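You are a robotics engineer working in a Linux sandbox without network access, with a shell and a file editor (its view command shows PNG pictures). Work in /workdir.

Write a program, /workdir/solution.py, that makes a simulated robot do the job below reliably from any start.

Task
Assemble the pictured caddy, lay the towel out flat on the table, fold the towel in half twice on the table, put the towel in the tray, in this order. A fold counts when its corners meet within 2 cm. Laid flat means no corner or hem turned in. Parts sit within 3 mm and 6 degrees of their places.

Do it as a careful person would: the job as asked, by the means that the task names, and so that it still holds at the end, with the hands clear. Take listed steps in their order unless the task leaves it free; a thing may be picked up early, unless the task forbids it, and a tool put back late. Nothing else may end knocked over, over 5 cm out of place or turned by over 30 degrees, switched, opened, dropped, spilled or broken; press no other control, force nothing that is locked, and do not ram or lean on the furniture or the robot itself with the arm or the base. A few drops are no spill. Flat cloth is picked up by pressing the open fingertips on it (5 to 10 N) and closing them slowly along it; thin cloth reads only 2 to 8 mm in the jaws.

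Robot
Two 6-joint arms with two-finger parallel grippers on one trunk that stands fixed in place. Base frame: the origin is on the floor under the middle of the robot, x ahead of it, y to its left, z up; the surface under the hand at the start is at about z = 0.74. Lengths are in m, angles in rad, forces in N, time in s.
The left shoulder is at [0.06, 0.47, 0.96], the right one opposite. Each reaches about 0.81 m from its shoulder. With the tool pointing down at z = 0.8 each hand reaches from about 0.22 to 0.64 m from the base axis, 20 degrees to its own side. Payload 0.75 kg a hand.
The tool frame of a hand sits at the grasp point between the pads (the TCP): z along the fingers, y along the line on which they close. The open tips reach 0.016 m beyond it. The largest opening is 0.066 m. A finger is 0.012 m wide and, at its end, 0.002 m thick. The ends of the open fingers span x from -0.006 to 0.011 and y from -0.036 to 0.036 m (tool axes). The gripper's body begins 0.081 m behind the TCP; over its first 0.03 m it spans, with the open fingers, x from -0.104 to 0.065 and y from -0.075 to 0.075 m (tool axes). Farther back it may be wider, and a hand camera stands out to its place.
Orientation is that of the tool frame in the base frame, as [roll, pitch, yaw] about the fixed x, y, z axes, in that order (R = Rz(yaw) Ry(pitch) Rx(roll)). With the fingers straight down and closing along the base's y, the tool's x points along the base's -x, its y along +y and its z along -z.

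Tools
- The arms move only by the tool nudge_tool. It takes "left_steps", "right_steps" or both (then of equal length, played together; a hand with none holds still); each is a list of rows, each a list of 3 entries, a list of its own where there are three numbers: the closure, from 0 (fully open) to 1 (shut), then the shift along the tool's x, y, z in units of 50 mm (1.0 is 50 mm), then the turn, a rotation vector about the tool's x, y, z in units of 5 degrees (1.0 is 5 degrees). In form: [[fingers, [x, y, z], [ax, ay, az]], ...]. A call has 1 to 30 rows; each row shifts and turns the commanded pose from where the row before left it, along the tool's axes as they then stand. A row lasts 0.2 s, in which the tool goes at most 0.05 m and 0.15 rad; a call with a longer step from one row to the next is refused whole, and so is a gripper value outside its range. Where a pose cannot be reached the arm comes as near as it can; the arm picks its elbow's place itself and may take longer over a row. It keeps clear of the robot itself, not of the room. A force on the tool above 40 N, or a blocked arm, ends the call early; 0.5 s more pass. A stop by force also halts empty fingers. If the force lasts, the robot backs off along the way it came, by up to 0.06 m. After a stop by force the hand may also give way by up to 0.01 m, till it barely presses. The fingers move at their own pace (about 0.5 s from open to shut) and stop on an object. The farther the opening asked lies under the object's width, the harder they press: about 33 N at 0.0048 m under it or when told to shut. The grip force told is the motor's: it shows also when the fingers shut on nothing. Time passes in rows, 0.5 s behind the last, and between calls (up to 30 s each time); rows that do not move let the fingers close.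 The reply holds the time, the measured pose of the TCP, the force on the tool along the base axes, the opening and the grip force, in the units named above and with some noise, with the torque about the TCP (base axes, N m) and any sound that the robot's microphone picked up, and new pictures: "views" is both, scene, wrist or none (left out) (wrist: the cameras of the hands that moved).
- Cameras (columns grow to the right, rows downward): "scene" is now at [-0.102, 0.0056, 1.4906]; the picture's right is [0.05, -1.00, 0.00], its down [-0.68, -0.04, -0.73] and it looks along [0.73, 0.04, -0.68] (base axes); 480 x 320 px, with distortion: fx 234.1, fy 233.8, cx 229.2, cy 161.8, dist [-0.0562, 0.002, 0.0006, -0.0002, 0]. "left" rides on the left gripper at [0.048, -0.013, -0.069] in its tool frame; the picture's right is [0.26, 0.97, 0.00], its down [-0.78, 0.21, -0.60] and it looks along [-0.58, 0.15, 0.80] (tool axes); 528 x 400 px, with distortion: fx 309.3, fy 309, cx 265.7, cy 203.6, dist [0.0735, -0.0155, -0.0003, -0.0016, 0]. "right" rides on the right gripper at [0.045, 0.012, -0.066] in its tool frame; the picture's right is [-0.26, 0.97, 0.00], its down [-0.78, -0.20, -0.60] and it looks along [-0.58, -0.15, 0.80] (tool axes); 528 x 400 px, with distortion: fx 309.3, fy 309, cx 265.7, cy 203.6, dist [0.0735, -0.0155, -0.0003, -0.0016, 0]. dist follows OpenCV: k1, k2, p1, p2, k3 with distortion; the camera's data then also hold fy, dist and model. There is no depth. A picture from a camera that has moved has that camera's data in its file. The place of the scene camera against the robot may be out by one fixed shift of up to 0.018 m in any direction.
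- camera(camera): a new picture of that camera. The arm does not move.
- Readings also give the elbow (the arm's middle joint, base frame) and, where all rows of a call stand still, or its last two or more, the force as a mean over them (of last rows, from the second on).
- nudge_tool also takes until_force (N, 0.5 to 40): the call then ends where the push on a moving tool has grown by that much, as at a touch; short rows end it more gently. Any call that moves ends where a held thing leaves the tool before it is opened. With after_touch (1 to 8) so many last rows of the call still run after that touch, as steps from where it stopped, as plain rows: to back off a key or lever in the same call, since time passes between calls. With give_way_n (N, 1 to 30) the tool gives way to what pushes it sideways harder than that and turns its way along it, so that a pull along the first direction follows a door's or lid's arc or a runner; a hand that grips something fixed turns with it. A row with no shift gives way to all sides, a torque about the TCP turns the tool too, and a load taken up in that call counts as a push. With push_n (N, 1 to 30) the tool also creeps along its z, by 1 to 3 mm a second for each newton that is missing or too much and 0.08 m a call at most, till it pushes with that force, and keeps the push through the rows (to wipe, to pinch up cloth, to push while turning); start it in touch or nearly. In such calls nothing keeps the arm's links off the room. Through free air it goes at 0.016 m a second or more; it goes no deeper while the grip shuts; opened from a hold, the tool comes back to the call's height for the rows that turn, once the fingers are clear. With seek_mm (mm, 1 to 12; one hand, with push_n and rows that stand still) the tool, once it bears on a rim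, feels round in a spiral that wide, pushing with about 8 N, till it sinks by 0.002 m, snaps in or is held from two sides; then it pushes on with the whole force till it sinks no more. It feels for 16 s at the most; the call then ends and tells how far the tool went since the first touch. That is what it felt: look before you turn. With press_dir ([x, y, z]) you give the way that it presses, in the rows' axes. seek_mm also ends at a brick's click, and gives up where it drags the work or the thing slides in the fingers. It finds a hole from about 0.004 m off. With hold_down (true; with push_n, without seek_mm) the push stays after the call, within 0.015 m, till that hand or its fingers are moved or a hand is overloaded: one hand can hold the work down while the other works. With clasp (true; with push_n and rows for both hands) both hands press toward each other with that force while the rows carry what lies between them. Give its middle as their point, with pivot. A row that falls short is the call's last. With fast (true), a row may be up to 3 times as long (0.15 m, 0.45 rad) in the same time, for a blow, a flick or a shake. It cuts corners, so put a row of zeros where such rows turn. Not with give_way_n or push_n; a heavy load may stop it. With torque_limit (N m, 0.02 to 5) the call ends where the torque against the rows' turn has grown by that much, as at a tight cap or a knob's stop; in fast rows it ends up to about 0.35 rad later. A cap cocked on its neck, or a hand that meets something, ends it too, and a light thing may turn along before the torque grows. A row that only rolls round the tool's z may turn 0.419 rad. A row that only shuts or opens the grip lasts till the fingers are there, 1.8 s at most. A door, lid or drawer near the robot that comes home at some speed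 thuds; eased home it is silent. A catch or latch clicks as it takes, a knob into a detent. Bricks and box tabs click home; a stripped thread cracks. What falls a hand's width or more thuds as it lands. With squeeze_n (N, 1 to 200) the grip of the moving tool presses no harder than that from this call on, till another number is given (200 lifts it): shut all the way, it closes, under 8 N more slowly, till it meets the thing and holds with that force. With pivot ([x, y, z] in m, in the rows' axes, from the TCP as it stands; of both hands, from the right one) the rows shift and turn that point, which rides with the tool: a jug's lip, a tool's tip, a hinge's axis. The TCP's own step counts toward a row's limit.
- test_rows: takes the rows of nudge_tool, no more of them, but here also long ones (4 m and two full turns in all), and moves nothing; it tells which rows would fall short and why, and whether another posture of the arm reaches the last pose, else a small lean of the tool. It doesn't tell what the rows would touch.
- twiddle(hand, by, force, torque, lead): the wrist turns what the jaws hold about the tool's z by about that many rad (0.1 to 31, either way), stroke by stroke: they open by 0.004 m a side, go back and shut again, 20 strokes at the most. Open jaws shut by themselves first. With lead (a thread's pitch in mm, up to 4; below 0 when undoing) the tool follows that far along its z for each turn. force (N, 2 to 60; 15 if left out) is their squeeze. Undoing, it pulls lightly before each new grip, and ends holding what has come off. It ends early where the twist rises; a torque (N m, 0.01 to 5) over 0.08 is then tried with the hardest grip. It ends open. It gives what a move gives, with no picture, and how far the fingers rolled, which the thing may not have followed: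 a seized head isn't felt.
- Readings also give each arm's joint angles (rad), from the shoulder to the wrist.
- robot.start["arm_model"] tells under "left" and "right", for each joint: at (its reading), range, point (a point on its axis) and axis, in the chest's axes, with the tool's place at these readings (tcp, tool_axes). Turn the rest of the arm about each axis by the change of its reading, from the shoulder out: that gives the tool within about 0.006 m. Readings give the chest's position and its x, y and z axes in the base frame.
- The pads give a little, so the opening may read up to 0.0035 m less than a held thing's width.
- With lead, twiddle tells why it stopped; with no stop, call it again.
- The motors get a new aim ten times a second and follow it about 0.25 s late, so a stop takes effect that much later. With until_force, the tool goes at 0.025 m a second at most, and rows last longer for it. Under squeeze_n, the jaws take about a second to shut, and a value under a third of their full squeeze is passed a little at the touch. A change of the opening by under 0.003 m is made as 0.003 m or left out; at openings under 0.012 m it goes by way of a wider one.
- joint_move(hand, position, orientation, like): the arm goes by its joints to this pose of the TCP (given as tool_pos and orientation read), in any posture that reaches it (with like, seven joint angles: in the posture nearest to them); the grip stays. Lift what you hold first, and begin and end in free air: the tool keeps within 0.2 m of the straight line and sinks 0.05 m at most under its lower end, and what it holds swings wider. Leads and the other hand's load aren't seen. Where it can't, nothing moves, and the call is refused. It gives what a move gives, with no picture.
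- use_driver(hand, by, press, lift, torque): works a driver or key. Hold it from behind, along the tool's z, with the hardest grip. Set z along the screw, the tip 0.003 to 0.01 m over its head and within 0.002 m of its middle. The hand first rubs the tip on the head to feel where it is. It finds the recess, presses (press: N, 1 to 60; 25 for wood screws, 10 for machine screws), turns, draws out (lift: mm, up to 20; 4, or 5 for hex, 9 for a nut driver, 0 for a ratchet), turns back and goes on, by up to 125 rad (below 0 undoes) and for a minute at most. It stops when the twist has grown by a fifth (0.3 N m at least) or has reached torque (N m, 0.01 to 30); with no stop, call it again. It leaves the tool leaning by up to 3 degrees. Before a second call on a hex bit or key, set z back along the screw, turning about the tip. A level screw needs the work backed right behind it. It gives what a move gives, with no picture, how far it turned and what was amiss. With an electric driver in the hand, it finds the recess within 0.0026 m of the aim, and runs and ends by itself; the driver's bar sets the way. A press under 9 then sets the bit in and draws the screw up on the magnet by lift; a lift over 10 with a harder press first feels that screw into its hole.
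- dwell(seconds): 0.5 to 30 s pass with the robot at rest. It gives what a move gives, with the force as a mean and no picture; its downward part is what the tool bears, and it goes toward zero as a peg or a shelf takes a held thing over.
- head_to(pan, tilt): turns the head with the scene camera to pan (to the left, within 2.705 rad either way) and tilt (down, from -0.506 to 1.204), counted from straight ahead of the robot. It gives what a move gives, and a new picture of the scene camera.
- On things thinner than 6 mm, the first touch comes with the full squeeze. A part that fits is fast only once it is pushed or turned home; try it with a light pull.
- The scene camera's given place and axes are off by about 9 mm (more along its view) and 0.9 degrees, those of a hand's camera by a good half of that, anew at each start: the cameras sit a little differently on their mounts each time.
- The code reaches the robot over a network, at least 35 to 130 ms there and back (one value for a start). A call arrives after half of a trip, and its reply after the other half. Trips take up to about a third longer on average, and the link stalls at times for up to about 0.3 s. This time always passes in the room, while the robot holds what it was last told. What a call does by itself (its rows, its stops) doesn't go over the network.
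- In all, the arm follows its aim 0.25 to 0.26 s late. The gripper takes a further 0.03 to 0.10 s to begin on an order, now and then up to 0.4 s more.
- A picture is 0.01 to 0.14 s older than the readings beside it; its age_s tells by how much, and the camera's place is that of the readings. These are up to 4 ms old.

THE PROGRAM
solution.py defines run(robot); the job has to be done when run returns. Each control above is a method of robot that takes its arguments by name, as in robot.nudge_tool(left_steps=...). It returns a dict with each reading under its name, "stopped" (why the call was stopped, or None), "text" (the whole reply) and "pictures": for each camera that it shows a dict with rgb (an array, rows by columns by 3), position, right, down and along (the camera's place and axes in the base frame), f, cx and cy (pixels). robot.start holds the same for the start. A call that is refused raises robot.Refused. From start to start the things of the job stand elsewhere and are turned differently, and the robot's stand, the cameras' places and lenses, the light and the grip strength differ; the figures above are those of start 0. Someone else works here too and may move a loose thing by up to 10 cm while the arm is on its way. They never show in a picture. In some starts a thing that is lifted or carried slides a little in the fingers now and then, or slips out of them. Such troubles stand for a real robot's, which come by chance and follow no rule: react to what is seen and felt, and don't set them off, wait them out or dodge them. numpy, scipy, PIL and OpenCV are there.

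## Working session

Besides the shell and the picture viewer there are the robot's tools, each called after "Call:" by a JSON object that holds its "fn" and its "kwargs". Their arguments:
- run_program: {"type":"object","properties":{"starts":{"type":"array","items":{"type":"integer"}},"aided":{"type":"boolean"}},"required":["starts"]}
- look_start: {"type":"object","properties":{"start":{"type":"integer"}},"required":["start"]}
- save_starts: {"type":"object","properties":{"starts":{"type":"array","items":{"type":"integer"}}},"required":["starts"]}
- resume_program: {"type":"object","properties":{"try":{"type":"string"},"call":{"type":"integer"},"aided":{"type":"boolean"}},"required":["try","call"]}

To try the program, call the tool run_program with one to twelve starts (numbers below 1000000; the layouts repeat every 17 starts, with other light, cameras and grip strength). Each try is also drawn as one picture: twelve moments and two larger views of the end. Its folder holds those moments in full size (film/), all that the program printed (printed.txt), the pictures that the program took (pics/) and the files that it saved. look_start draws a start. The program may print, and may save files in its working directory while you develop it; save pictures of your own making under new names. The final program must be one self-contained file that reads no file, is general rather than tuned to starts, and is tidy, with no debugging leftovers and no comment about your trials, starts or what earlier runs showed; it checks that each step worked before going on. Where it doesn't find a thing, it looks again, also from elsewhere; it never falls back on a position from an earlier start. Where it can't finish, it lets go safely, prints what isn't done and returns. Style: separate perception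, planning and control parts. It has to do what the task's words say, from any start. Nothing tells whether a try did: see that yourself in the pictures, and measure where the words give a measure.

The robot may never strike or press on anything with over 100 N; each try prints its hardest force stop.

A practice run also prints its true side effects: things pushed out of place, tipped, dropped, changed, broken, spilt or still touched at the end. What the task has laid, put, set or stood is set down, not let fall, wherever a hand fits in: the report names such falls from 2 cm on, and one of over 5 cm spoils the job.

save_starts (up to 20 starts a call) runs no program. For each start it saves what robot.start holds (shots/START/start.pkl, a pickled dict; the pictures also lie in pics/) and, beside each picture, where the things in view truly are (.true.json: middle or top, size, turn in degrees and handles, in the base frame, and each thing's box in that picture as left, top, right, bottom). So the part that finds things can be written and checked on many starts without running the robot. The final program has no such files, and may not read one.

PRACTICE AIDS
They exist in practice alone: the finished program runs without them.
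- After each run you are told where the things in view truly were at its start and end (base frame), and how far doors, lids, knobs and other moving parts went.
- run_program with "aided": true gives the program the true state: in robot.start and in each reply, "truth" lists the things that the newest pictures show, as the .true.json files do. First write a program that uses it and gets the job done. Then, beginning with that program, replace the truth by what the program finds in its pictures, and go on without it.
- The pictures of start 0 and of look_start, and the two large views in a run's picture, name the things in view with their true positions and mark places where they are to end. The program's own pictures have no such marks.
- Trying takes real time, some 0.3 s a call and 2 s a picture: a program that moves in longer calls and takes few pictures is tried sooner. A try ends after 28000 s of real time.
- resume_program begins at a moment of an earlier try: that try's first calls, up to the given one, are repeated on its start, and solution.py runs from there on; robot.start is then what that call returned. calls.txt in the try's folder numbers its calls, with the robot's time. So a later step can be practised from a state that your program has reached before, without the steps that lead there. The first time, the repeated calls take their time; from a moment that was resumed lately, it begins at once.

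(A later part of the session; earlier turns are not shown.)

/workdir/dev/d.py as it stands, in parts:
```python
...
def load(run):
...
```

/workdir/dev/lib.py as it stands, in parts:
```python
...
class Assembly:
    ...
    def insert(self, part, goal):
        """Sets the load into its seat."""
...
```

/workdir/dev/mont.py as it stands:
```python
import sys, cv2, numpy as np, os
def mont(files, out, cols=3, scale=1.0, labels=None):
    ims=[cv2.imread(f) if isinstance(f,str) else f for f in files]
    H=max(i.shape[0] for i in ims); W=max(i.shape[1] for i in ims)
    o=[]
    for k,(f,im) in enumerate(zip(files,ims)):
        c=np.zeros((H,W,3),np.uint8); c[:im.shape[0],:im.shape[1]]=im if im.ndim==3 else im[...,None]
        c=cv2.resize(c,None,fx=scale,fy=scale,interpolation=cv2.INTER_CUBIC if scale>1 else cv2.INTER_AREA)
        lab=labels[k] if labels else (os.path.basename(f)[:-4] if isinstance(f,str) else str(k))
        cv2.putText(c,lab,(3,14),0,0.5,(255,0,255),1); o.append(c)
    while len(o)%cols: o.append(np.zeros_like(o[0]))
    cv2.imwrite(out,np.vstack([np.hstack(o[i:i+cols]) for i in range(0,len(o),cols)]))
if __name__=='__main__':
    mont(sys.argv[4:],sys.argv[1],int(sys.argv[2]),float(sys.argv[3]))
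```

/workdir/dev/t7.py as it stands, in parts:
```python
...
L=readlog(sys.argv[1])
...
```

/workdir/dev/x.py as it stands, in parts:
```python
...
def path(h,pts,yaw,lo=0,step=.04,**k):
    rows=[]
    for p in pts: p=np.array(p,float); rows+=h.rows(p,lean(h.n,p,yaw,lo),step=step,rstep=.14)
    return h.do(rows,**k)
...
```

```bash
cd /workdir; cat dev/n.sh; dev/n.sh 035 '.' 170 | head -230
```

```text
#!/bin/bash
# n.sh RUN [grep pattern]: compact notes
for d in /workdir/runs/$1*; do echo "== $(basename $d)"; grep -v -E '^(Traceback|  File|    |$)' $d/notes.txt | grep -E "${2:-.}" | sed -e 's/0\././g; s/, /,/g; s/corners//; s/  */ /g' | cut -c1-${3:-170}; done
== 035_start0
survey # 11 cadd c.20 [0,1,0] t0/0 y.3 cup c.19 [0,1,-2] t1/0 soap c.27 [1,1,-2] t3/0 y1.2 grid c.17 [0,1,-2] t0/0 y-.3 brus c.11 [237,197,3] t94/96
 track # 12 grid c.21 [1,0,-2] t0/0 y-.4
 picked # 16 w .055 pitch -.0
 load # 18 grid c.28 [0,0,-1] t0/0 y-.1 inhand [0,1,1] [0,0,0]
 cad 1 cadd c.18 [0,0,0] t0/0 y-.1 173
RETRY # 19 the soap grid has slipped in the fingers <- assemble move insert check_load
survey # 32 cadd c.19 [0,0,0] t0/0 y-.2 cup c.19 [0,1,-1] t1/0 soap c.26 [1,1,-2] t4/0 y1.1 grid c.17 [0,1,-1] t1/0 y-.1 brus c.10 [223,197,8] t89/96
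 track # 33 grid c.21 [1,1,-1] t1/0 y-.3
 picked # 36 w .055 pitch -.0
 load # 37 grid c.29 [0,0,-2] t1/1 y-.8 inhand [0,1,0] [0,0,1]
 cad 1 cadd c.18 [0,0,0] t0/0 y-.1 172
RETRY # 38 the soap grid has slipped in the fingers <- assemble move insert check_load
 stop # 39 stopped in row 16 (right hand): the held thing left the tool; the comm
survey # 50 cadd c.17 [1,1,0] t0/0 y-.3 cup c.19 [0,1,0] t1/0 soap c.24 [1,1,-2] t2/0 y.5 grid c.05 [-60,14,6] t8/12 y79.2 brus c.13 [-2,0,-1] t100/96
RETRY # 50 the soap grid or the caddy was not found <- assemble move
survey # 60 cadd c.17 [0,0,0] t0/0 y-.3 cup c.19 [0,1,-2] t1/0 soap c.25 [1,1,-3] t4/0 y1.6 grid c.05 [10,-2,-3] t11/12 y85.1 brus c.09 [237,192,3] t96/96
RETRY # 60 the soap grid or the caddy was not found <- assemble move
survey # 70 cadd c.17 [1,1,0] t0/0 y-.4 cup c.17 [-2,2,1] t3/0 soap c.24 [1,1,-2] t2/0 y.5 grid c.04 [15,-4,-6] t11/12 y88.6 brus c.13 [-2,0,0] t99/96
RETRY # 70 the soap grid or the caddy was not found <- assemble move
survey # 80 cadd c.18 [0,0,0] t0/0 y-.2 cup c.19 [0,1,-1] t1/0 soap c.26 [1,1,-2] t3/0 y.9 grid c.05 [13,-2,-7] t12/12 y86.5 brus c.11 [0,0,-3] t100/96
RETRY # 80 the soap grid or the caddy was not found <- assemble move
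survey # 90 cadd c.18 [1,1,0] t0/0 y-.3 cup c.18 [0,1,0] t1/0 soap c.24 [1,2,-2] t1/0 y-.1 grid c.04 [16,-4,-5] t10/12 y87.9 brus c.14 [-1,0,-1] t99/96
RETRY # 90 the soap grid or the caddy was not found <- assemble move
survey # 100 cadd c.18 [0,1,0] t0/0 y-.2 cup c.19 [0,1,-2] t1/0 soap c.25 [1,1,-3] t4/0 y1.2 grid c.05 [13,-2,-7] t14/12 y86.6 brus c.10 [218,196,7] t94/96
<run_path>.Failure: the soap grid could not be put in its place
wall 396 cpu 75
== 035_start11
survey # 11 cadd c.22 [0,-1,0] t0/0 y.6 cup c.20 [1,-1,-1] t1/0 soap c.28 [0,0,-1] t13/11 y.2 grid c.13 [0,0,-1] t1/0 y-.1 brus c.09 [3,6,-7] t101/96
 track # 12 grid c.23 [0,0,-1] t1/0 y-.0
 picked # 16 w .055 pitch -.0
 load # 17 grid c.28 [-1,-1,0] t2/1 y.7 inhand [0,1,0] [0,1,0]
 cad 1 cadd c.23 [-1,-2,0] t0/0 y.6 131
 load # 18 grid c.24 [0,-1,0] t10/9 y.5 inhand [0,1,0] [0,1,0]
 in # 22 [1.3,1.4,-.6] F [5.4,.5,3.7]
 track # 28 grid c.25 [1,-1,-1] t1/0 y-.1
 cad 3 cadd c.15 [1,-1,-1] t0/0 y.1 726
 track # 28 grid c.25 [1,-1,-1] t1/0 y-.1
 cad 3 cadd c.15 [1,-1,-1] t0/0 y.0 736
SITS # 28 t 78 soap grid [-1.2,.7,-.7] a.9 TRUE [-1.1,.6] foot 14 tilt 0 yaw 0
 track # 29 cup c.16 [1,0,-1] t1/0
 picked # 35 w .0493 pitch .0
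 load # 36 cup c.26 [0,0,1] t1/1 inhand [-2,1,1] [1,0,0]
 cad 1 cadd c.20 [1,1,-1] t0/0 y-.7 137
 load # 37 cup c.25 [0,0,0] t10/10 inhand [-2,1,1] [0,0,0]
 in # 44 [1.8,-.3,.3] F [-.7,.2,3.6]
 track # 50 cup c.16 [1,-2,-2] t1/0
 cad 3 cadd c.20 [1,-2,-1] t0/0 y-.2 474
 track # 50 cup c.15 [1,-1,-2] t1/0
 cad 3 cadd c.20 [1,-2,-1] t0/0 y-.1 476
SITS # 50 t 136 cup [.5,.8,-2.2] a.9 TRUE [1.3,.6] foot 14 tilt 0
 track # 51 soap c.28 [1,0,-1] t13/11 y.1
 picked # 57 w .0432 pitch -.1
 load # 58 soap c.33 [-1,-1,-1] t2/2 y.2 inhand [2,1,6] [2,-1,1]
 cad 1 cadd c.20 [-1,-2,-1] t0/0 y-.2 81
 load # 59 soap c.28 [0,-2,0] t0/1 y-.1 inhand [2,1,6] [2,-2,1]
 in # 64 [.5,1.0,-.8] F [-6.5,-.6,-2.4]
 track # 70 soap c.24 [2,-1,-2] t0/0 y-.1
 cad 3 cadd c.15 [1,-2,-1] t0/0 y-.1 479
 track # 70 soap c.24 [2,-1,-2] t0/0 y-.0
 cad 3 cadd c.15 [1,-2,-1] t0/0 y-.1 480
SITS # 70 t 189 soap [-2.2,1.7,-1.6] a.1 TRUE [-.2,1.6] foot 34 tilt 0 yaw 0
 track # 72 soap c.22 [0,-1,-2] t0/0 y.0
 picked # 75 w .0431 pitch -.0
 load # 76 soap c.29 [0,-2,-1] t1/1 y-.2 inhand [2,1,-1] [0,-1,0]
 cad 1 cadd c.22 [-1,-2,-1] t0/0 y-.3 102
 load # 77 soap c.27 [-1,-2,-1] t0/1 y-.3 inhand [2,1,-1] [-1,-1,0]
 in # 83 [-1.5,.3,-.3] F [.6,-.2,.7]
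 track # 89 soap c.24 [1,-2,-2] t0/0 y.2
 cad 3 cadd c.13 [1,-2,-1] t0/0 y-.2 479
 track # 89 soap c.24 [1,-2,-2] t0/0 y.3
 cad 3 cadd c.14 [1,-2,-1] t0/0 y-.2 486
SITS # 89 t 241 soap [-.2,.4,-1.5] a.6 TRUE [.2,.7] foot 34 tilt 0 yaw 0
RETRY # 89 the brush is out of reach <- assemble move stopover
survey # 99 cadd c.17 [0,-1,0] t0/0 y.1 brus c.14 [1,-2,-2] t96/96
 track # 100 brus c.12 [1,0,-2] t96/96
 picked # 105 w .0352 pitch -1.9
 load # 106 brus c.19 [2,-2,-2] t96/97 inhand [0,1,1] [0,1,1]
 track # 113 brus c.10 [3,-1,1] t100/96
 track # 114 brus c.15 [-2,0,0] t100/96
 picked # 120 w .0356 pitch 1.5
 load # 121 brus c.21 [-3,-2,-1] t91/93 inhand [2,1,4] [0,5,0]
 track # 128 brus c.12 [0,0,-2] t97/96
 track # 129 brus c.19 [-1,0,-2] t97/96
 picked # 135 w .0352 pitch 1.3
 load # 136 brus c.23 [-3,-2,-1] t93/95 inhand [5,1,1] [-2,2,2]
 track # 143 brus c.12 [1,0,-5] t97/96
 track # 144 brus c.19 [0,0,-3] t97/96
 picked # 150 w .0352 pitch 1.6
 load # 151 brus c.21 [-1,-1,-1] t95/94 inhand [3,1,-1] [-1,1,0]
 track # 158 brus c.11 [-2,-1,-1] t96/96
 track # 159 brus c.18 [-2,-2,-1] t96/96
 picked # 163 w .024 pitch 1.1
 load # 164 brus c.18 [2,0,0] t1/1 inhand [-1,1,-1] [1,1,1]
 cad 1 cadd c.12 [1,-1,0] t0/0 y.0 68
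 load # 165 brus c.19 [2,0,0] t0/2 inhand [-1,1,-1] [1,1,1]
 in # 170 [1.5,.2,.6] F [-4.1,.3,1.8]
 track # 176 brus c.10 [2,-3,1] t0/0
 cad 3 cadd c.13 [0,-2,0] t0/0 y-.3 480
 track # 176 brus c.10 [2,-3,1] t1/0
 cad 3 cadd c.13 [0,-2,0] t0/0 y-.3 478
SITS # 176 t 506 brush [.2,2.6,.8] a1.3 TRUE [.4,.3] foot 18 tilt 0
 track # 177 brus c.09 [1,-1,1] t1/0
 picked # 180 w .0245 pitch .0
 load # 181 brus c.18 [0,0,1] t2/1 inhand [1,1,-1] [0,-2,0]
 cad 1 cadd c.13 [1,1,0] t0/0 y.2 80
 load # 182 brus c.17 [1,0,2] t0/0 inhand [2,1,-2] [0,-2,0]
 in # 189 [2.3,1.8,1.5] F [-7.1,2.4,1.2]
 track # 195 brus c.11 [2,-2,1] t1/0
 cad 3 cadd c.13 [1,-2,-1] t0/0 y-.3 470
 track # 195 brus c.11 [2,-2,1] t1/0
 cad 3 cadd c.13 [1,-2,-1] t0/0 y-.2 474
SITS # 195 t 560 brush [-.7,2.4,1.3] a1.1 TRUE [.0,1.2] foot 18 tilt 0
<run_path>.Failure: the brush could not be put in its place
wall 745 cpu 74
== 035_start2
survey # 11 cadd c.19 [1,0,0] t0/0 y.5 cup c.19 [1,1,-1] t1/0 soap c.24 [1,1,-2] t1/0 y.5 grid c.14 [0,1,-1] t8/9 y.5 brus c.15 [2,1,-2] t62/63
 track # 12 grid c.21 [0,1,-1] t8/9 y.3
 stop # 17 stopped in row 5 (right hand): the held thing left the tool; the comma
RETRY # 17 a move was stopped: stopped in row 5 (right hand): the held thing left the tool; the commanded pose is now the measured one <- assemble move pick_up play
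survey # 30 cadd c.19 [1,0,0] t0/0 y.6 cup c.17 [1,0,-1] t1/0 soap c.23 [1,1,-2] t2/0 y.6 grid c.15 [1,0,-2] t9/9 y.7 brus c.16 [2,0,-2] t62/63
 track # 31 grid c.22 [1,0,-2] t9/9 y.5
 picked # 34 w .0555 pitch -.0
 load # 35 grid c.23 [2,0,-1] t3/4 y1.1 inhand [1,1,-1] [3,-1,0]
 cad 1 cadd c.19 [2,0,0] t0/0 y.6 150
 load # 36 grid c.24 [2,0,-2] t11/11 y.7 inhand [0,1,-1] [4,0,0]
 in # 38 [2.2,-.4,-1.5] F [5.5,-1.9,-1.7]
 track # 44 grid c.18 [2,-1,-3] t1/0 y.5
 cad 3 cadd c.16 [1,0,-1] t0/0 y.3 808
 track # 44 grid c.18 [2,-1,-3] t1/0 y.5
 cad 3 cadd c.17 [1,0,-1] t0/0 y.3 805
SITS # 44 t 120 soap grid [-1.2,-.1,-2.7] a1.3 TRUE [-.1,.3] foot 14 tilt 0 yaw 0
 track # 45 cup c.13 [1,1,-1] t1/0
RETRY # 51 the cup was not caught <- assemble move pick_up
survey # 61 cadd c.13 [0,0,0] t0/0 y.6 cup c.18 [1,0,-1] t90/90 soap c.24 [1,1,-2] t1/0 y.6 brus c.07 [212,-22,-8] t95/67
 track # 62 cup c.10 [0,2,-1] t90/90
 picked # 68 w .0498 pitch .4
 load # 69 cup c.09 [2,-1,6] t4/176 inhand [4,2,3] [1,-4,2]
 cad 1 cadd c.16 [3,-5,1] t0/0 y.9 134
 load # 70 cup c.09 [4,0,6] t9/169 inhand [4,1,3] [1,-3,2]
RETRY # 77 the cup does not go into its seat <- assemble move insert
survey # 89 cadd c.18 [0,0,0] t0/0 y.1 cup c.19 [1,0,-2] t91/90 soap c.23 [1,0,-3] t3/0 y1.4 brus c.08 [-6,3,-7] t94/67
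 track # 90 cup c.09 [1,-2,-2] t91/90
 picked # 96 w .0498 pitch .4
 load # 97 cup c.09 [3,0,7] t4/179 inhand [2,1,7] [1,-4,0]
 cad 1 cadd c.17 [3,-4,0] t0/0 y1.1 138
 load # 98 cup c.10 [4,1,6] t9/167 inhand [2,1,7] [1,-3,0]
RETRY # 105 the cup does not go into its seat <- assemble move insert
survey # 117 cadd c.13 [0,1,0] t0/0 y.5 cup c.19 [1,0,-1] t90/90 soap c.23 [1,1,-2] t2/0 y.8 brus c.09 [-7,2,-4] t89/67
 track # 118 cup c.13 [0,1,-2] t90/90
 picked # 124 w .0498 pitch .4
 load # 125 cup c.10 [3,0,7] t4/177 inhand [4,1,4] [2,-4,-1]
 cad 1 cadd c.17 [3,-3,0] t0/0 y1.1 134
 load # 126 cup c.08 [4,0,7] t8/169 inhand [4,1,4] [3,-5,-1]
RETRY # 133 the cup does not go into its seat <- assemble move insert
survey # 145 cadd c.15 [1,1,0] t0/0 y.1 cup c.18 [2,1,-3] t91/90 soap c.22 [0,1,-3] t1/0 y1.5 brus c.08 [-6,2,-8] t96/67
 track # 146 cup c.14 [2,0,-2] t91/90
 stop # 152 stopped in row 5 (right hand): the held thing left the tool; the comma
RETRY # 152 a move was stopped: stopped in row 5 (right hand): the held thing left the tool; the commanded pose is now the measured one <- assemble move pick_up play
survey # 163 cadd c.13 [1,1,0] t0/0 y.4 cup c.19 [1,0,-2] t89/90 soap c.23 [1,1,-3] t2/0 y.8 brus c.09 [218,-12,-12] t98/67
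 track # 164 cup c.09 [1,2,-2] t89/90
 picked # 168 w .0492 pitch .4
 load # 169 cup c.10 [2,0,-3] t1/179 inhand [0,1,1] [1,0,1]
 cad 1 cadd c.18 [3,-3,0] t0/0 y.7 144
 load # 170 cup c.09 [1,0,-4] t9/170 inhand [0,1,1] [0,-1,0]
 in # 172 [1.9,.9,-2.1] F [7.6,-.9,-2.2]
 track # 178 cup c.15 [1,0,-2] t1/180
 cad 3 cadd c.16 [1,1,0] t0/0 y.1 514
 track # 178 cup c.15 [1,0,-3] t2/180
 cad 3 cadd c.16 [1,1,-1] t0/0 y.1 513
SITS # 178 t 494 cup [.0,-.3,-2.8] a1.5 TRUE [.7,-.8] foot 14 tilt 180
 track # 179 soap c.21 [1,1,-3] t2/0 y.7
 picked # 185 w .0432 pitch -.0
 load # 186 soap c.27 [3,-1,-2] t2/3 y-.5 inhand [11,1,10] [1,-3,-1]
 cad 1 cadd c.18 [3,0,-1] t0/0 y.6 106
 load # 187 soap c.26 [2,-1,-1] t2/2 y-.2 inhand [11,1,10] [1,-3,-1]
 in # 194 [-1.4,-4.2,-1.5] F [6.8,-4.8,3.4]
 track # 200 soap c.26 [2,-1,-2] t1/0 y.3
 cad 3 cadd c.12 [2,1,-1] t0/0 y.3 481
 track # 200 soap c.26 [2,-1,-2] t1/0 y.3
 cad 3 cadd c.12 [2,1,-1] t0/0 y.3 484
SITS # 200 t 549 soap [-3.8,3.9,-2.4] a2.1 TRUE [-1.9,4.2] foot 34 tilt 0 yaw -2
 track # 202 soap c.19 [3,0,-2] t1/0 y.1
RETRY # 211 the soap was not caught <- assemble move pick_up
survey # 221 cadd c.10 [1,1,0] t0/0 y.8 soap c.22 [1,0,-2] t1/0 y.0 brus c.08 [-5,-1,-7] t92/68
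 track # 222 soap c.23 [3,0,-2] t1/0 y.0
RETRY # 228 the soap was not caught <- assemble move pick_up
 stop # 230 stopped in row 3 (right hand): the force on the tool passed its limit 
survey # 241 cadd c.09 [0,1,0] t0/0 y.1 soap c.23 [1,-1,-2] t1/0 y.8 brus c.09 [206,-6,-8] t95/68
 track # 242 soap c.21 [2,-1,-2] t1/0 y.4
 picked # 246 w .0432 pitch -.0
 load # 247 soap c.28 [2,-1,-1] t1/1 y-.2 inhand [1,1,0] [0,-1,0]
 cad 1 cadd c.15 [2,0,0] t0/0 y.5 101
 load # 248 soap c.26 [3,0,-1] t1/1 y.2 inhand [1,1,0] [0,-1,0]
 in # 252 [.2,-.2,-1.2] F [.8,-1.7,-.1]
 track # 258 soap c.20 [2,-1,-2] t0/0 y.1
 cad 3 cadd c.12 [1,0,0] t0/0 y-.2 480
 track # 258 soap c.21 [2,-1,-2] t1/0 y.1
 cad 3 cadd c.12 [1,0,0] t0/0 y-.2 478
SITS # 258 t 686 soap [-.6,.7,-2.3] a.7 TRUE [1.5,1.3] foot 34 tilt 0 yaw 0
RETRY # 258 the brush is out of reach <- assemble move stopover
survey # 268 cadd c.16 [0,0,0] t0/0 y-.0 brus c.03 [59,287,12] t69/68
RETRY # 268 the brush or the caddy was not found <- assemble move
survey # 278 cadd c.14 [0,1,0] t0/0 y-.1 brus c.09 [-5,3,-8] t93/68
 track # 280 brus c.09 [-3,0,-8] t93/68
 stop # 285 stopped in row 4 (right hand): the held thing left the tool; the comma
RETRY # 288 the brush was not caught <- assemble move pick_up
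survey # 299 cadd c.16 [0,0,0] t0/0 y-.0 brus c.17 [3,1,-2] t89/87
 track # 300 brus c.15 [3,2,-2] t89/87
 picked # 305 w .0354 pitch -1.8
 stop # 306 stopped in row 18 (right hand): the held thing left the tool; the comm
RETRY # 306 a move was stopped: stopped in row 18 (right hand): the held thing left the tool; the commanded pose is now the measured one <- assemble move go play
survey # 317 cadd c.14 [0,1,0] t0/0 y-.3 brus c.16 [1,0,-2] t103/100
 track # 318 brus c.10 [0,2,-2] t103/100
 picked # 321 w .0354 pitch 1.0
 load # 322 brus c.17 [1,0,-2] t94/94 inhand [2,1,0] [-1,2,-1]
 track # 330 brus c.20 [1,0,-2] t96/97
 track # 332 brus c.21 [0,0,-2] t96/97
 picked # 336 w .0357 pitch 1.6
 load # 337 brus c.21 [0,0,-2] t96/97 inhand [0,1,-2] [1,0,-1]
 track # 345 brus c.17 [1,0,-2] t96/97
 track # 346 brus c.20 [0,0,-2] t96/97
 picked # 349 w .0354 pitch 1.6
 load # 350 brus c.20 [0,0,-1] t95/96 inhand [1,1,0] [0,1,0]
 track # 358 brus c.18 [1,0,-2] t95/97
<run_path>.Failure: the brush could not be put in its place
wall 1325 cpu 139
== 035_start3
survey # 11 cadd c.21 [2,-2,0] t0/0 y.6 cup c.20 [1,-2,0] t14/14 soap c.24 [2,0,-3] t0/0 y.3 grid c.18 [-1,2,4] t1/0 y.4 brus c.19 [2,-1,-1] t0/0
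 track # 12 grid c.21 [0,-2,1] t1/0 y1.2
```

```bash
cd /workdir; dev/n.sh 035_start3 '.' 170 | head -90;  dev/n.sh 035_start7 '.' 150 | grep -v 'cad [13]' | head -80; dev/n.sh 035_start9 '.' 150 | grep -v 'cad [13]'| head -70
```

```text
== 035_start3
survey # 11 cadd c.21 [2,-2,0] t0/0 y.6 cup c.20 [1,-2,0] t14/14 soap c.24 [2,0,-3] t0/0 y.3 grid c.18 [-1,2,4] t1/0 y.4 brus c.19 [2,-1,-1] t0/0
 track # 12 grid c.21 [0,-2,1] t1/0 y1.2
 picked # 16 w .0549 pitch -.0
 load # 17 grid c.23 [1,0,4] t2/1 y.7 inhand [0,1,1] [2,0,1]
 cad 1 cadd c.28 [4,-1,0] t0/0 y.5 137
 load # 18 grid c.23 [1,0,1] t10/9 y.1 inhand [-1,1,3] [2,0,1]
 in # 22 [2.4,.2,.3] F [-2.7,-.6,7.9]
 track # 29 grid c.17 [2,-2,1] t1/0 y.4
 cad 3 cadd c.14 [2,-3,0] t0/0 y.2 647
 track # 29 grid c.17 [1,-2,2] t1/0 y.5
 cad 3 cadd c.14 [2,-3,0] t0/0 y-.0 644
SITS # 29 t 76 soap grid [.8,.5,1.0] a1.1 TRUE [2.1,.4] foot 14 tilt 0 yaw 0
 track # 31 cup c.20 [4,0,0] t14/14
RETRY # 33 the right arm cannot reach [ .46 -.48 .79] <- assemble move pick_up settle line
survey # 47 cadd c.09 [1,-3,0] t0/0 y.4 cup c.17 [2,-1,3] t16/14 soap c.18 [3,1,-2] t3/0 y-.6 brus c.16 [4,-2,-2] t1/0
RETRY # 49 the cup is not where it was expected <- assemble move pick_up track
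survey # 59 cadd c.08 [2,-4,0] t0/0 y2.2 cup c.09 [-7,7,10] t19/14 soap c.12 [1,0,-2] t2/0 y-2.5 brus c.07 [12,-5,-11] t59/0
RETRY # 60 the cup is not where it was expected <- assemble move pick_up track
survey # 74 cadd c.09 [3,-5,0] t0/0 y1.8 cup c.09 [-6,8,10] t19/14 soap c.12 [1,0,-2] t2/0 y-1.9 brus c.08 [12,-5,-11] t60/0
RETRY # 75 the cup is not where it was expected <- assemble move pick_up track
survey # 85 cadd c.11 [1,-1,0] t0/0 y.2 cup c.19 [1,-2,0] t14/14 soap c.23 [2,0,-3] t4/0 y.4 brus c.19 [2,-1,-1] t0/0
 track # 86 cup c.19 [2,-1,0] t14/14
 picked # 92 w .0497 pitch .0
 load # 93 cup c.17 [3,-2,-2] t1/1 inhand [3,0,-5] [0,1,-1]
 cad 1 cadd c.18 [2,-1,0] t0/0 y.2 144
 load # 94 cup c.26 [1,-1,0] t10/10 inhand [4,1,-9] [0,1,-2]
 in # 101 [4.3,-.3,-3.2] F [-11.8,.3,3.1]
 track # 107 cup c.20 [2,0,1] t1/0
 cad 3 cadd c.20 [2,0,0] t0/0 y.8 534
 track # 107 cup c.20 [1,0,2] t1/0
 cad 3 cadd c.20 [2,0,0] t0/0 y.8 527
SITS # 107 t 238 cup [.7,.3,.8] a.6 TRUE [.7,1.5] foot 14 tilt 0
RETRY # 109 the soap is not where it was expected <- assemble move pick_up track
survey # 123 cadd c.14 [2,-2,0] t0/0 y.4 soap c.12 [2,0,-3] t2/0 y-2.3 brus c.08 [12,-5,-13] t61/0
RETRY # 124 the soap is not where it was expected <- assemble move pick_up track
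survey # 134 cadd c.12 [1,-1,0] t0/0 y.6 soap c.23 [2,0,-3] t1/0 y.7 brus c.19 [2,-1,0] t0/0
 track # 135 soap c.29 [0,0,-3] t1/0 y.8
 picked # 141 w .043 pitch -.0
 load # 142 soap c.18 [5,-5,-2] t2/3 y-.1 inhand [-4,1,-5] [0,1,0]
 cad 1 cadd c.22 [3,-1,0] t0/0 y.2 96
 stop # 143 stopped in row 9 (right hand): the force on the tool passed its limit 
RETRY # 143 a move was stopped: stopped in row 9 (right hand): the force on the tool passed its limit at 60 N (the readings are from after the stop); the commanded pose i
survey # 156 cadd c.12 [2,-2,0] t0/0 y.7 soap c.22 [1,0,-3] t1/0 y1.0 brus c.19 [1,-1,0] t1/0
 track # 157 soap c.27 [0,1,-3] t1/0 y1.1
 picked # 163 w .0434 pitch -.0
 load # 164 soap c.33 [2,-1,2] t3/3 y.6 inhand [2,1,3] [-3,1,0]
 cad 1 cadd c.19 [3,0,0] t0/0 y.3 108
 load # 165 soap c.29 [2,0,1] t0/0 y1.0 inhand [2,1,3] [-3,1,0]
 in # 169 [.3,.2,-.2] F [2.5,1.0,6.1]
 track # 176 soap c.22 [1,-2,1] t1/0 y.4
 cad 3 cadd c.12 [2,-3,0] t0/0 y.2 506
 track # 176 soap c.22 [1,-2,1] t1/0 y.6
 cad 3 cadd c.12 [2,-3,0] t0/0 y.2 504
SITS # 176 t 394 soap [1.3,-2.0,.4] a1.2 TRUE [2.5,-1.0] foot 34 tilt 0 yaw 0
 track # 178 soap c.24 [1,2,1] t1/0 y.8
RETRY # 188 the soap was not caught <- assemble move pick_up
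 stop # 196 stopped in row 10 (right hand): the force on the tool passed its limit
<run_path>.Failure: the soap was not caught
During handling of the above exception,another exception occurred:
<run_path>.Stopped: a move was stopped: stopped in row 10 (right hand): the force on the tool passed its limit at 40 N (the readings are from after the stop); the command
wall 590 cpu 64
== 035_start7
survey # 11 cadd c.20 [0,-1,0] t0/0 y-.9 cup c.20 [0,-2,0] t14/14 soap c.25 [0,-1,-3] t10/13 y-1.2 grid c.18 [1,0,-2] t0/0 y-.6 brus c.23 [1,-1,0] t1/
 track # 12 grid c.24 [2,-1,-2] t0/0 y-.3
 picked # 15 w .055 pitch -.0
 load # 16 grid c.32 [2,-1,1] t0/1 y.4 inhand [0,1,-1] [0,0,0]
 load # 17 grid c.30 [2,-1,1] t11/10 y.2 inhand [0,1,-2] [0,0,0]
 in # 19 [2.7,-.8,-.6] F [1.0,-.3,1.4]
 track # 25 grid c.21 [1,-2,-2] t1/0 y.2
 track # 25 grid c.21 [1,-2,-2] t1/0 y.2
SITS # 25 t 75 soap grid [.7,.9,-2.4] a.8 TRUE [1.7,.2] foot 14 tilt 0 yaw 0
 track # 26 cup c.16 [2,-1,0] t14/14
 picked # 29 w .0509 pitch .0
 load # 30 cup c.28 [1,-1,1] t1/1 inhand [-1,1,1] [1,0,0]
 load # 31 cup c.26 [0,0,0] t10/10 inhand [-1,1,1] [1,0,0]
 in # 35 [1.0,1.8,-.4] F [-.1,-1.4,3.0]
 track # 41 cup c.15 [2,-3,0] t2/0
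 track # 41 cup c.15 [2,-3,0] t2/0
SITS # 41 t 128 cup [1.1,1.2,-.4] a1.9 TRUE [.3,.3] foot 14 tilt 0
 track # 42 soap c.25 [-1,-2,-3] t10/13 y-.9
 picked # 47 w .0432 pitch -.0
 load # 48 soap c.26 [1,-1,0] t3/3 y.3 inhand [1,1,-1] [1,-2,-1]
 load # 49 soap c.28 [1,-1,-1] t1/3 y.4 inhand [1,1,-2] [0,-3,-1]
 in # 52 [.1,.6,.2] F [.1,-.1,-2.2]
 track # 58 soap c.24 [1,-2,-2] t0/0 y.3
 track # 58 soap c.24 [1,-2,-2] t0/0 y.3
SITS # 58 t 178 soap [.3,-.5,-1.3] a.3 TRUE [.6,-1.8] foot 34 tilt 0 yaw 0
 track # 59 brus c.16 [0,-1,0] t1/0
 picked # 65 w .0243 pitch .0
 load # 66 brus c.18 [0,-1,2] t2/2 inhand [-1,1,0] [2,0,0]
 load # 67 brus c.17 [0,-1,2] t0/1 inhand [-1,1,0] [1,0,0]
 in # 74 [.9,-.7,1.7] F [-1.3,1.4,3.0]
 track # 80 brus c.13 [1,-3,2] t2/0
 track # 80 brus c.14 [1,-3,3] t2/0
SITS # 80 t 236 brush [2.3,1.3,3.2] a2.4 TRUE [2.4,1.3] foot 18 tilt 0
RETRY # 81 the brush is not where it was expected <- assemble move pick_up track
survey # 91 cadd c.15 [-1,-2,0] t0/0 y-.1 brus c.11 [1,-2,0] t1/0
 track # 92 brus c.10 [1,-1,0] t1/0
 picked # 96 w .024 pitch .0
 load # 97 brus c.18 [0,-1,2] t1/1 inhand [0,1,-1] [1,0,0]
 load # 98 brus c.16 [0,0,1] t1/1 inhand [0,1,-1] [1,0,0]
 in # 105 [.2,2.4,.6] F [2.5,-.3,.5]
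 track # 111 brus c.12 [1,-3,3] t2/0
 track # 111 brus c.12 [1,-3,3] t2/0
SITS # 111 t 318 brush [-1.9,-1.1,2.9] a2.1 TRUE [-2.7,-1.6] foot 18 tilt 0
RETRY # 112 the brush is not where it was expected <- assemble move pick_up track
survey # 122 cadd c.16 [-1,-1,0] t0/0 y.0 brus c.13 [1,-3,0] t0/0
 track # 123 brus c.10 [1,-2,0] t0/0
 picked # 129 w .024 pitch .0
 load # 130 brus c.18 [0,-1,2] t1/0 inhand [-1,1,-1] [1,-1,0]
 load # 131 brus c.17 [1,-1,1] t1/1 inhand [-1,1,-1] [0,-1,0]
 in # 138 [-1.7,2.2,.6] F [6.1,-2.4,1.2]
 track # 144 brus c.12 [1,-3,2] t2/0
 track # 144 brus c.14 [0,-3,2] t3/0
SITS # 144 t 402 brush [-2.2,-3.3,2.4] a2.8 TRUE [-2.8,-3.6] foot 18 tilt 0
 track # 145 brus c.08 [0,-1,2] t3/0
 picked # 151 w .0246 pitch .0
 load # 152 brus c.16 [0,-1,2] t4/3 inhand [0,1,0] [1,-4,0]
 load # 153 brus c.15 [1,-1,1] t1/1 inhand [0,1,0] [1,-4,0]
 in # 160 [.3,1.0,1.9] F [1.3,-.7,1.9]
 track # 166 brus c.14 [0,-2,3] t3/0
 track # 166 brus c.14 [1,-2,3] t3/0
SITS # 166 t 460 brush [-.9,-2.9,3.0] a3.0 TRUE [-.8,-3.6] foot 18 tilt 0
 track # 167 brus c.08 [0,-1,3] t3/0
 picked # 173 w .0246 pitch .0
 load # 174 brus c.16 [0,-1,3] t4/3 inhand [-1,1,0] [0,-4,-1]
 load # 175 brus c.16 [0,0,2] t1/1 inhand [-1,1,0] [-1,-4,-1]
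 in # 182 [2.6,.1,1.5] F [2.7,-1.0,.6]
 track # 188 brus c.13 [1,-2,2] t2/0
 track # 188 brus c.13 [1,-2,2] t2/0
SITS # 188 t 517 brush [2.0,2.2,2.5] a1.8 TRUE [2.4,1.3] foot 18 tilt 0
<run_path>.Failure: the brush could not be put in its place
wall 658 cpu 43
== 035_start9
survey # 11 cadd c.22 [0,-1,0] t0/0 y-.3 cup c.20 [-1,1,1] t3/0 soap c.29 [0,0,-1] t3/0 y1.1 grid c.16 [0,0,0] t0/0 y-.2 brus c.13 [2,0,-3] t100/96
 track # 12 grid c.23 [0,0,0] t0/0 y-.2
 picked # 15 w .0551 pitch -.0
 load # 16 grid c.29 [0,-2,0] t0/0 y.2 inhand [-1,1,0] [0,0,0]
 load # 17 grid c.22 [0,-2,2] t10/10 y.3 inhand [0,1,-1] [0,0,0]
 in # 24 [2.1,.4,.2] F [-2.4,-2.3,.2]
 track # 30 grid c.19 [1,-1,0] t0/0 y.6
 track # 30 grid c.19 [1,-1,0] t0/0 y.7
SITS # 30 t 78 soap grid [-.7,.3,-.9] a.8 TRUE [-.6,.7] foot 14 tilt 0 yaw 0
 track # 31 cup c.14 [0,2,1] t3/0
 picked # 34 w .0504 pitch .0
 load # 35 cup c.27 [1,0,1] t3/3 inhand [-1,1,0] [2,-1,0]
 load # 36 cup c.24 [0,1,2] t10/10 inhand [-1,1,0] [2,-1,0]
 in # 40 [.8,.9,.1] F [-.2,.3,9.2]
 track # 46 cup c.15 [1,-1,1] t0/0
 track # 46 cup c.15 [1,-1,1] t0/0
SITS # 46 t 125 cup [-.7,1.0,1.3] a.4 TRUE [-.4,.8] foot 14 tilt 0
 track # 47 soap c.27 [0,1,-1] t3/0 y.8
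 picked # 53 w .0432 pitch -.0
 load # 54 soap c.31 [0,-1,0] t1/1 y.3 inhand [1,1,4] [0,0,0]
 load # 55 soap c.29 [0,-2,0] t1/0 y-.4 inhand [1,1,3] [0,1,0]
 in # 59 [-.3,-.2,-.3] F [.9,1.1,4.3]
 track # 65 soap c.23 [0,-1,1] t0/0 y.0
 track # 65 soap c.23 [0,-1,1] t0/0 y.0
SITS # 65 t 176 soap [-.8,.9,.3] a.4 TRUE [-.8,1.7] foot 34 tilt 0 yaw 0
 track # 66 brus c.16 [2,1,-3] t100/96
 picked # 72 w .0353 pitch -1.9
 stop # 73 stopped in row 9 (right hand): the held thing left the tool; the comma
RETRY # 73 a move was stopped: stopped in row 9 (right hand): the held thing left the tool; the commanded pose is now the measured one <- assemble mov
survey # 84 cadd c.17 [0,-1,0] t0/0 y-.2 brus c.11 [1,-2,0] t96/97
 track # 85 brus c.19 [2,-2,0] t96/97
 picked # 91 w .036 pitch 1.8
 load # 92 brus c.19 [-1,0,1] t95/96 inhand [-1,1,5] [1,0,1]
 track # 99 brus c.16 [0,0,-1] t98/96
 track # 100 brus c.18 [-1,0,-1] t98/96
 picked # 106 w .0356 pitch 1.5
 load # 107 brus c.19 [-2,-1,0] t94/94 inhand [1,1,-1] [0,2,0]
 track # 114 brus c.16 [0,-1,-1] t99/97
 track # 115 brus c.18 [0,-1,-1] t99/97
 picked # 121 w .0353 pitch 1.5
 load # 122 brus c.18 [-1,-1,0] t92/93 inhand [0,1,0] [0,3,-1]
 track # 129 brus c.16 [-1,-1,-1] t98/97
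 track # 130 brus c.19 [-1,-1,-1] t98/97
 picked # 136 w .0356 pitch 1.5
 load # 137 brus c.18 [-1,-1,0] t94/94 inhand [2,1,2] [0,2,0]
 track # 144 brus c.16 [0,0,-1] t99/97
 track # 145 brus c.17 [0,0,-1] t99/97
 stop # 151 stopped in row 5 (right hand): the held thing left the tool; the comma
RETRY # 151 a move was stopped: stopped in row 5 (right hand): the held thing left the tool; the commanded pose is now the measured one <- assemble mo
survey # 162 cadd c.17 [0,-1,0] t0/0 y-.2 brus c.08 [307,161,23] t58/96
RETRY # 162 the brush is out of reach <- assemble move stopover
survey # 172 cadd c.17 [0,-1,0] t0/0 y-.2 brus c.08 [214,330,13] t97/96
<run_path>.Failure: the brush could not be put in its place
wall 602 cpu 71
```

```bash
cd /workdir; cat dev/d.py | head -60; cat dev/t7.py; python3 - <<'E'
import sys; sys.path.insert(0,'dev')
import pickle,numpy as np
np.set_printoptions(precision=2,suppress=True,linewidth=200)
f=open('runs/035_start3/log.pkl','rb'); L=[]
while True:
    try: L.append(pickle.load(f))
    except EOFError: break
for i in list(range(24,52))+list(range(104,112))+list(range(140,146)):
    n,k,r=L[i]
    if 'right_joint angles' in r: print(i,n,len(k.get('right_steps',[])),np.array(r['right_joint angles']),np.array(r['right_tool_pos']),r['right_ft_force'],(r.get('stopped') or '')[:40], r['text'][:100].replace('\n',' ') if 'short' in r['text'] or 'posture' in r['text'] else '')
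E
```

```text
from lib import *
import pickle,glob,json,time,os,sys
from mont import mont
np.set_printoptions(precision=3,suppress=True,linewidth=200)
def readlog(run):
    p=glob.glob(f'/workdir/runs/{run}*/log.pkl') if not os.path.isdir(f'/workdir/runs/{run}') else [f'/workdir/runs/{run}/log.pkl']
    f=open(p[0],'rb'); L=[]
    while True:
        try: L.append(pickle.load(f))
        except Exception: break
    return L[0] if isinstance(L[0],list) else L
class Rb: pass
def load(run):
    L=readlog(run); r=Rb(); r.start=L[0][2]; num=(run if 'start' in run else glob.glob(f'/workdir/runs/{run}*')[0]).split('start')[-1]; k0=f'/workdir/dev/cache/start_{num}.pkl'
    if r.start['t']>0: r.start=pickle.load(open(k0 if os.path.exists(k0) else f'/workdir/shots/{num}/start.pkl','rb'))
    rig=Rig(r); w=rig.w=Workplace(rig)
    if os.path.exists(f'/workdir/dev/cache/h{num}.pkl') and int(run[:3])>19:
        vals,poses,w.toMine,rig.camera.seat,rig.camera.wood=pickle.load(open(f'/workdir/dev/cache/h{num}.pkl','rb'))
    else: vals,poses,w.toMine=pickle.load(open(f'/workdir/dev/cache/{num}.pkl','rb'))
    for u,v in zip(rig.left.model.unknowns+rig.right.model.unknowns+[rig.camera.mount],vals): u.value[:]=v
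    w.tray,w.near_edge,w.left_edge=[Body(s,p) for s,p in zip((TRAY,TABLE_EDGE,TABLE_EDGE),poses)]
    V={'scene':[],'left':[],'right':[]}; T={}
    for i,(n,k,rep) in enumerate(L):
        rig.reading.update(rep); T={**T,**{t['name']:t for t in rep.get('truth',[])}}
        for c,p in rep.get('pictures',{}).items():
            v=View(rig.camera,p) if c=='scene' else getattr(rig,c).view(p); v.call=i; v.truth=T; V[c].append(v)
    return rig,V,T
def bgr(v,sc=1,mask=False):
    im=np.ascontiguousarray(v.rgb[...,::-1]).copy()
    if mask: im[~v.clear]=im[~v.clear]//2+np.uint8([70,0,0])
    return cv2.resize(im,None,fx=sc,fy=sc,interpolation=cv2.INTER_CUBIC)
def dots(im,uv,col=(0,0,255),sc=1,r=1.):
    for u in uv:
        if abs(u).max()<3000: cv2.circle(im,tuple(np.round(((u+.5)*sc-.5)*16).astype(int)),int(r*16),col,-1,cv2.LINE_AA,4)
    return im
def show(v,matches,sc=1,mask=True):
    im=bgr(v,sc,mask)
    for e in matches:
        if e.view is v and len(e.points):
            ok=(abs(e.residuals())<1.3)&(e.weights>0); uv=v.camera.project(apply(e.relative(),e.points))
            dots(im,uv[ok],(0,200,0),sc); dots(im,uv[~ok],(0,0,255),sc)
    return im
def tpose(t,off=0):
    return pose(rot_z(np.radians(t['yaw'])+off),point(t['centre'],t['foot_top_z'][0]))
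def crop(v,P,half,sc):
    u=v.project(np.array(P,float)); M=np.float32([[sc,0,(half-u[0]+.5)*sc-.5],[0,sc,(half-u[1]+.5)*sc-.5]])
    return cv2.warpAffine(bgr(v),M,(int(2*half*sc),)*2,flags=cv2.INTER_CUBIC),lambda uv:uv@M[:,:2].T+M[:,2]
def bestviews(views,P,n,r=.03):
    sc=[]
    for v in views:
        uv=v.project(np.array(P)+circle(r,0)); sc.append(lookup(v.clear,uv).mean()**4/length(v.eye()-P))
    return [views[i] for i in np.argsort(sc)[::-1][:n]]
class Replay:
    class Refused(Exception): pass
    def __init__(s,run): s.L=readlog(run); s.start=s.L[0][2]; s.i=0; s.n=0; s.truth={t['name']:t for r in s.L for t in r[2].get('truth',[])}
    def __getattr__(s,n):
        def f(**k):
            s.i+=1
            assert s.L[s.i][0]==n,(s.i,n,s.L[s.i][0])
            while n=='nudge_tool' and 'views' in k and not s.L[s.i][2].get('pictures'): s.i+=1
from d import *
L=readlog(sys.argv[1])
for i,(n,k,r) in enumerate(L):
    if i<int(sys.argv[2]) or i>int(sys.argv[3]): continue
    print(i,n,{a:(len(b) if isinstance(b,list) else b) for a,b in k.items()}); print('   ',r['text'][:int(sys.argv[4]) if len(sys.argv)>4 else 900].replace('\n',' | '))
24 nudge_tool 9 [ 0.33 -0.09  0.    2.44  0.04  0.77  1.44] [ 0.29 -0.38  0.85] [2.1, 1.2, -0.7]  
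25 nudge_tool 17 [-0.69 -0.33  0.    2.84  1.04  0.9   0.57] [ 0.26 -0.46  0.87] [12.2, -8.1, 6.7]  t: 67.5 left_tool_pos: [0.208, 0.5411, 1.1649] left_orientation: [3.14, 0.291, -2.693] left_ft_force
26 nudge_tool 30 [-0.44 -0.31  0.    2.78  0.81  0.92  0.67] [ 0.24 -0.43  0.87] [2.2, 9.7, 1.9]  t: 69.1 left_tool_pos: [0.208, 0.5411, 1.1649] left_orientation: [3.14, 0.291, -2.693] left_ft_force
27 nudge_tool 11 [-0.44 -0.31  0.    2.78  0.81  0.92  0.67] [ 0.24 -0.43  0.87] [1.6, 10.1, 2.5]  t: 69.9 left_tool_pos: [0.208, 0.5411, 1.1649] left_orientation: [3.14, 0.291, -2.693] left_ft_force
28 nudge_tool 30 [ 0.81 -0.2   0.    2.68 -0.62  0.95 -0.04] [ 0.23 -0.43  0.86] [6.3, 5.1, -3.6]  t: 75.1 left_tool_pos: [0.208, 0.5411, 1.165] left_orientation: [3.14, 0.291, -2.693] left_ft_force:
29 nudge_tool 16 [ 0.82 -0.2   0.    2.68 -0.63  0.95 -0.04] [ 0.23 -0.43  0.86] [3.8, 2.5, -1.2]  t: 75.9 left_tool_pos: [0.208, 0.5411, 1.165] left_orientation: [3.14, 0.291, -2.693] left_ft_force:
30 nudge_tool 30 [ 0.82 -0.2   0.    2.68 -0.63  0.95 -0.04] [ 0.23 -0.43  0.86] [4.9, 3.2, -0.8]  t: 77.9 left_tool_pos: [0.2079, 0.5411, 1.1652] left_orientation: [3.14, 0.291, -2.693] left_ft_forc
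31 nudge_tool 4 [ 0.81 -0.21  0.    2.68 -0.61  0.97 -0.08] [ 0.23 -0.43  0.86] [2.6, 3.1, -7.1]  
32 nudge_tool 30 [-0.05 -0.41  0.    2.69  0.07  0.3  -3.05] [ 0.33 -0.48  0.9 ] [-8.7, 0.5, 1.3]  t: 82.2 left_tool_pos: [0.2079, 0.5411, 1.1652] left_orientation: [3.14, 0.291, -2.693] left_ft_forc
33 nudge_tool 19 [ 0.68 -0.26  0.    2.79 -0.92  0.76 -0.42] [ 0.26 -0.45  0.85] [-1.2, -6.8, 0.9]  t: 84.8 left_tool_pos: [0.2079, 0.5411, 1.1652] left_orientation: [3.14, 0.291, -2.693] left_ft_forc
34 nudge_tool 4 [ 0.68 -0.26  0.    2.79 -0.91  0.76 -0.41] [ 0.26 -0.45  0.85] [-2.4, -6.2, 1.3]  
35 nudge_tool 24 [0.05 0.13 0.   1.65 0.16 1.51 1.1 ] [ 0.42 -0.42  0.99] [-1.0, 0.9, -2.4]  
36 nudge_tool 30 [ 0.16 -0.66  0.    2.21  0.03  1.15  3.06] [ 0.3  -0.42  1.06] [7.2, -0.1, 4.3]  t: 95.0 left_tool_pos: [0.2078, 0.541, 1.1653] left_orientation: [3.14, 0.293, -2.693] left_ft_force
37 nudge_tool 1 [ 0.16 -0.68  0.    2.23  0.03  1.15  3.06] [ 0.3  -0.43  1.06] [7.0, 2.0, 5.2]  
39 nudge_tool 30 [ 0.13 -0.68  0.    2.24  0.04  1.13  3.06] [ 0.3  -0.43  1.06] [7.0, 1.6, 5.3]  t: 96.7 left_tool_pos: [0.2078, 0.541, 1.1653] left_orientation: [3.14, 0.293, -2.693] left_ft_force
40 nudge_tool 16 [-0.02 -0.2   0.    1.86  0.3   1.29  1.3 ] [ 0.4  -0.42  1.05] [2.5, -0.6, 0.4]  
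41 nudge_tool 30 [-0.3  -0.2   0.    1.91  0.22  1.3   1.07] [ 0.38 -0.52  1.03] [8.1, -3.7, 2.8]  
42 nudge_tool 30 [-1.23 -1.29  0.    2.68  0.56  1.6   1.61] [ 0.18 -0.48  0.99] [5.0, -8.1, 8.4]  t: 109.7 left_tool_pos: [0.2078, 0.541, 1.1653] left_orientation: [3.14, 0.293, -2.693] left_ft_forc
43 nudge_tool 30 [-0.91 -1.32  0.    2.68  0.49  1.46  1.97] [ 0.18 -0.47  0.99] [-0.1, -2.3, 0.0]  t: 110.6 left_tool_pos: [0.2078, 0.541, 1.1653] left_orientation: [3.14, 0.293, -2.693] left_ft_forc
44 nudge_tool 20 [-0.76  0.09  0.    2.18  0.77  0.83 -0.55] [ 0.39 -0.64  0.89] [2.2, -0.4, -0.8]  
45 nudge_tool 21 [-1.07 -0.01  0.    2.77  1.44  0.64 -0.83] [ 0.27 -0.6   0.83] [10.4, -7.4, 3.5]  t: 117.1 left_tool_pos: [0.2078, 0.541, 1.1654] left_orientation: [3.14, 0.293, -2.693] left_ft_forc
46 nudge_tool 30 [-1.07 -0.01  0.    2.77  1.44  0.64 -0.84] [ 0.27 -0.6   0.83] [9.9, -11.0, 2.8]  t: 118.0 left_tool_pos: [0.2078, 0.541, 1.1654] left_orientation: [3.14, 0.293, -2.693] left_ft_forc
47 nudge_tool 3 [-1.07 -0.01  0.    2.77  1.45  0.64 -0.84] [ 0.26 -0.6   0.83] [10.3, -11.0, 2.0]  t: 119.1 left_tool_pos: [0.2077, 0.541, 1.1654] left_orientation: [3.14, 0.293, -2.693] left_ft_forc
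48 nudge_tool 30 [-1.07 -0.02  0.    2.78  1.45  0.64 -0.84] [ 0.26 -0.6   0.83] [8.7, -8.8, 4.1]  t: 126.5 left_tool_pos: [0.2077, 0.541, 1.1654] left_orientation: [3.14, 0.293, -2.693] left_ft_forc
49 nudge_tool 1 [-1.07 -0.02  0.    2.78  1.45  0.64 -0.84] [ 0.26 -0.6   0.83] [8.3, -9.4, 3.0]  
50 nudge_tool 4 [-1.07 -0.02  0.    2.78  1.45  0.64 -0.84] [ 0.26 -0.6   0.83] [7.3, -8.7, 2.7]  
51 nudge_tool 12 [-1.07 -0.02  0.    2.78  1.45  0.64 -0.84] [ 0.26 -0.6   0.83] [7.4, -9.6, 2.8]  t: 129.4 left_tool_pos: [0.2077, 0.541, 1.1654] left_orientation: [3.14, 0.293, -2.693] left_ft_forc
104 nudge_tool 23 [ 0.74 -0.41  0.    2.81 -0.79  0.74 -0.48] [ 0.25 -0.43  0.87] [8.3, 4.3, -2.1]  t: 234.6 left_tool_pos: [0.2076, 0.5409, 1.1655] left_orientation: [3.14, 0.293, -2.695] left_ft_for
105 nudge_tool 16 [ 0.74 -0.41  0.    2.81 -0.8   0.74 -0.48] [ 0.25 -0.43  0.87] [5.5, 4.3, -1.7]  t: 235.5 left_tool_pos: [0.2076, 0.5409, 1.1655] left_orientation: [3.14, 0.293, -2.695] left_ft_for
106 nudge_tool 30 [ 0.74 -0.41  0.    2.81 -0.8   0.74 -0.48] [ 0.25 -0.43  0.87] [5.1, 4.5, -0.5]  t: 236.3 left_tool_pos: [0.2076, 0.5409, 1.1655] left_orientation: [3.14, 0.293, -2.695] left_ft_for
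107 nudge_tool 18 [ 0.72 -0.39  0.    2.75 -0.51  0.85 -0.31] [ 0.22 -0.42  0.86] [-5.4, -5.2, -0.9]  t: 237.9 left_tool_pos: [0.2076, 0.5409, 1.1655] left_orientation: [3.14, 0.293, -2.695] left_ft_for
108 nudge_tool 30 [-0.95  0.17  0.    2.57  0.79  0.97 -0.09] [ 0.25 -0.53  0.82] [3.8, 10.4, 9.5]  t: 244.5 left_tool_pos: [0.2076, 0.5409, 1.1655] left_orientation: [3.14, 0.293, -2.695] left_ft_for
109 nudge_tool 5 [-0.95  0.18  0.    2.57  0.8   0.97 -0.08] [ 0.25 -0.54  0.82] [4.4, 10.6, 10.9]  t: 245.3 left_tool_pos: [0.2076, 0.5409, 1.1655] left_orientation: [3.14, 0.293, -2.695] left_ft_for
110 nudge_tool 4 [-0.95  0.18  0.    2.57  0.8   0.97 -0.08] [ 0.25 -0.54  0.82] [5.4, 10.0, 9.8]  
111 nudge_tool 18 [-0.95  0.18  0.    2.57  0.8   0.97 -0.08] [ 0.25 -0.54  0.82] [5.4, 9.1, 9.1]  t: 247.5 left_tool_pos: [0.2076, 0.5409, 1.1655] left_orientation: [3.14, 0.293, -2.695] left_ft_for
140 nudge_tool 4 [ 0.26  0.88  0.    1.18 -0.01  1.09  0.31] [ 0.57 -0.34  0.77] [-0.5, 0.2, 7.3]  
141 nudge_tool 5 [0.25 0.88 0.   1.19 0.   1.09 0.31] [ 0.58 -0.34  0.77] [9.7, 3.2, -0.3]  
142 nudge_tool 19 [ 0.07 -0.17  0.    2.68  0.05  0.68  1.19] [ 0.24 -0.45  0.82] [1.9, 0.3, -7.4]  
143 nudge_tool 11 [0.29 0.14 0.   2.46 0.01 0.56 1.44] [ 0.3  -0.4   0.79] [-2.1, -0.2, 2.5] stopped in row 9 (right hand): the force 
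144 joint_move 0 [0.29 0.14 0.   2.46 0.01 0.56 1.44] [ 0.3  -0.4   0.79] [-4.3, -1.4, -2.1]  
145 nudge_tool 17 [ 0.26  0.85  0.    1.18 -0.01  1.13  0.31] [ 0.57 -0.33  0.78] [-10.7, -2.6, -1.1]  
```

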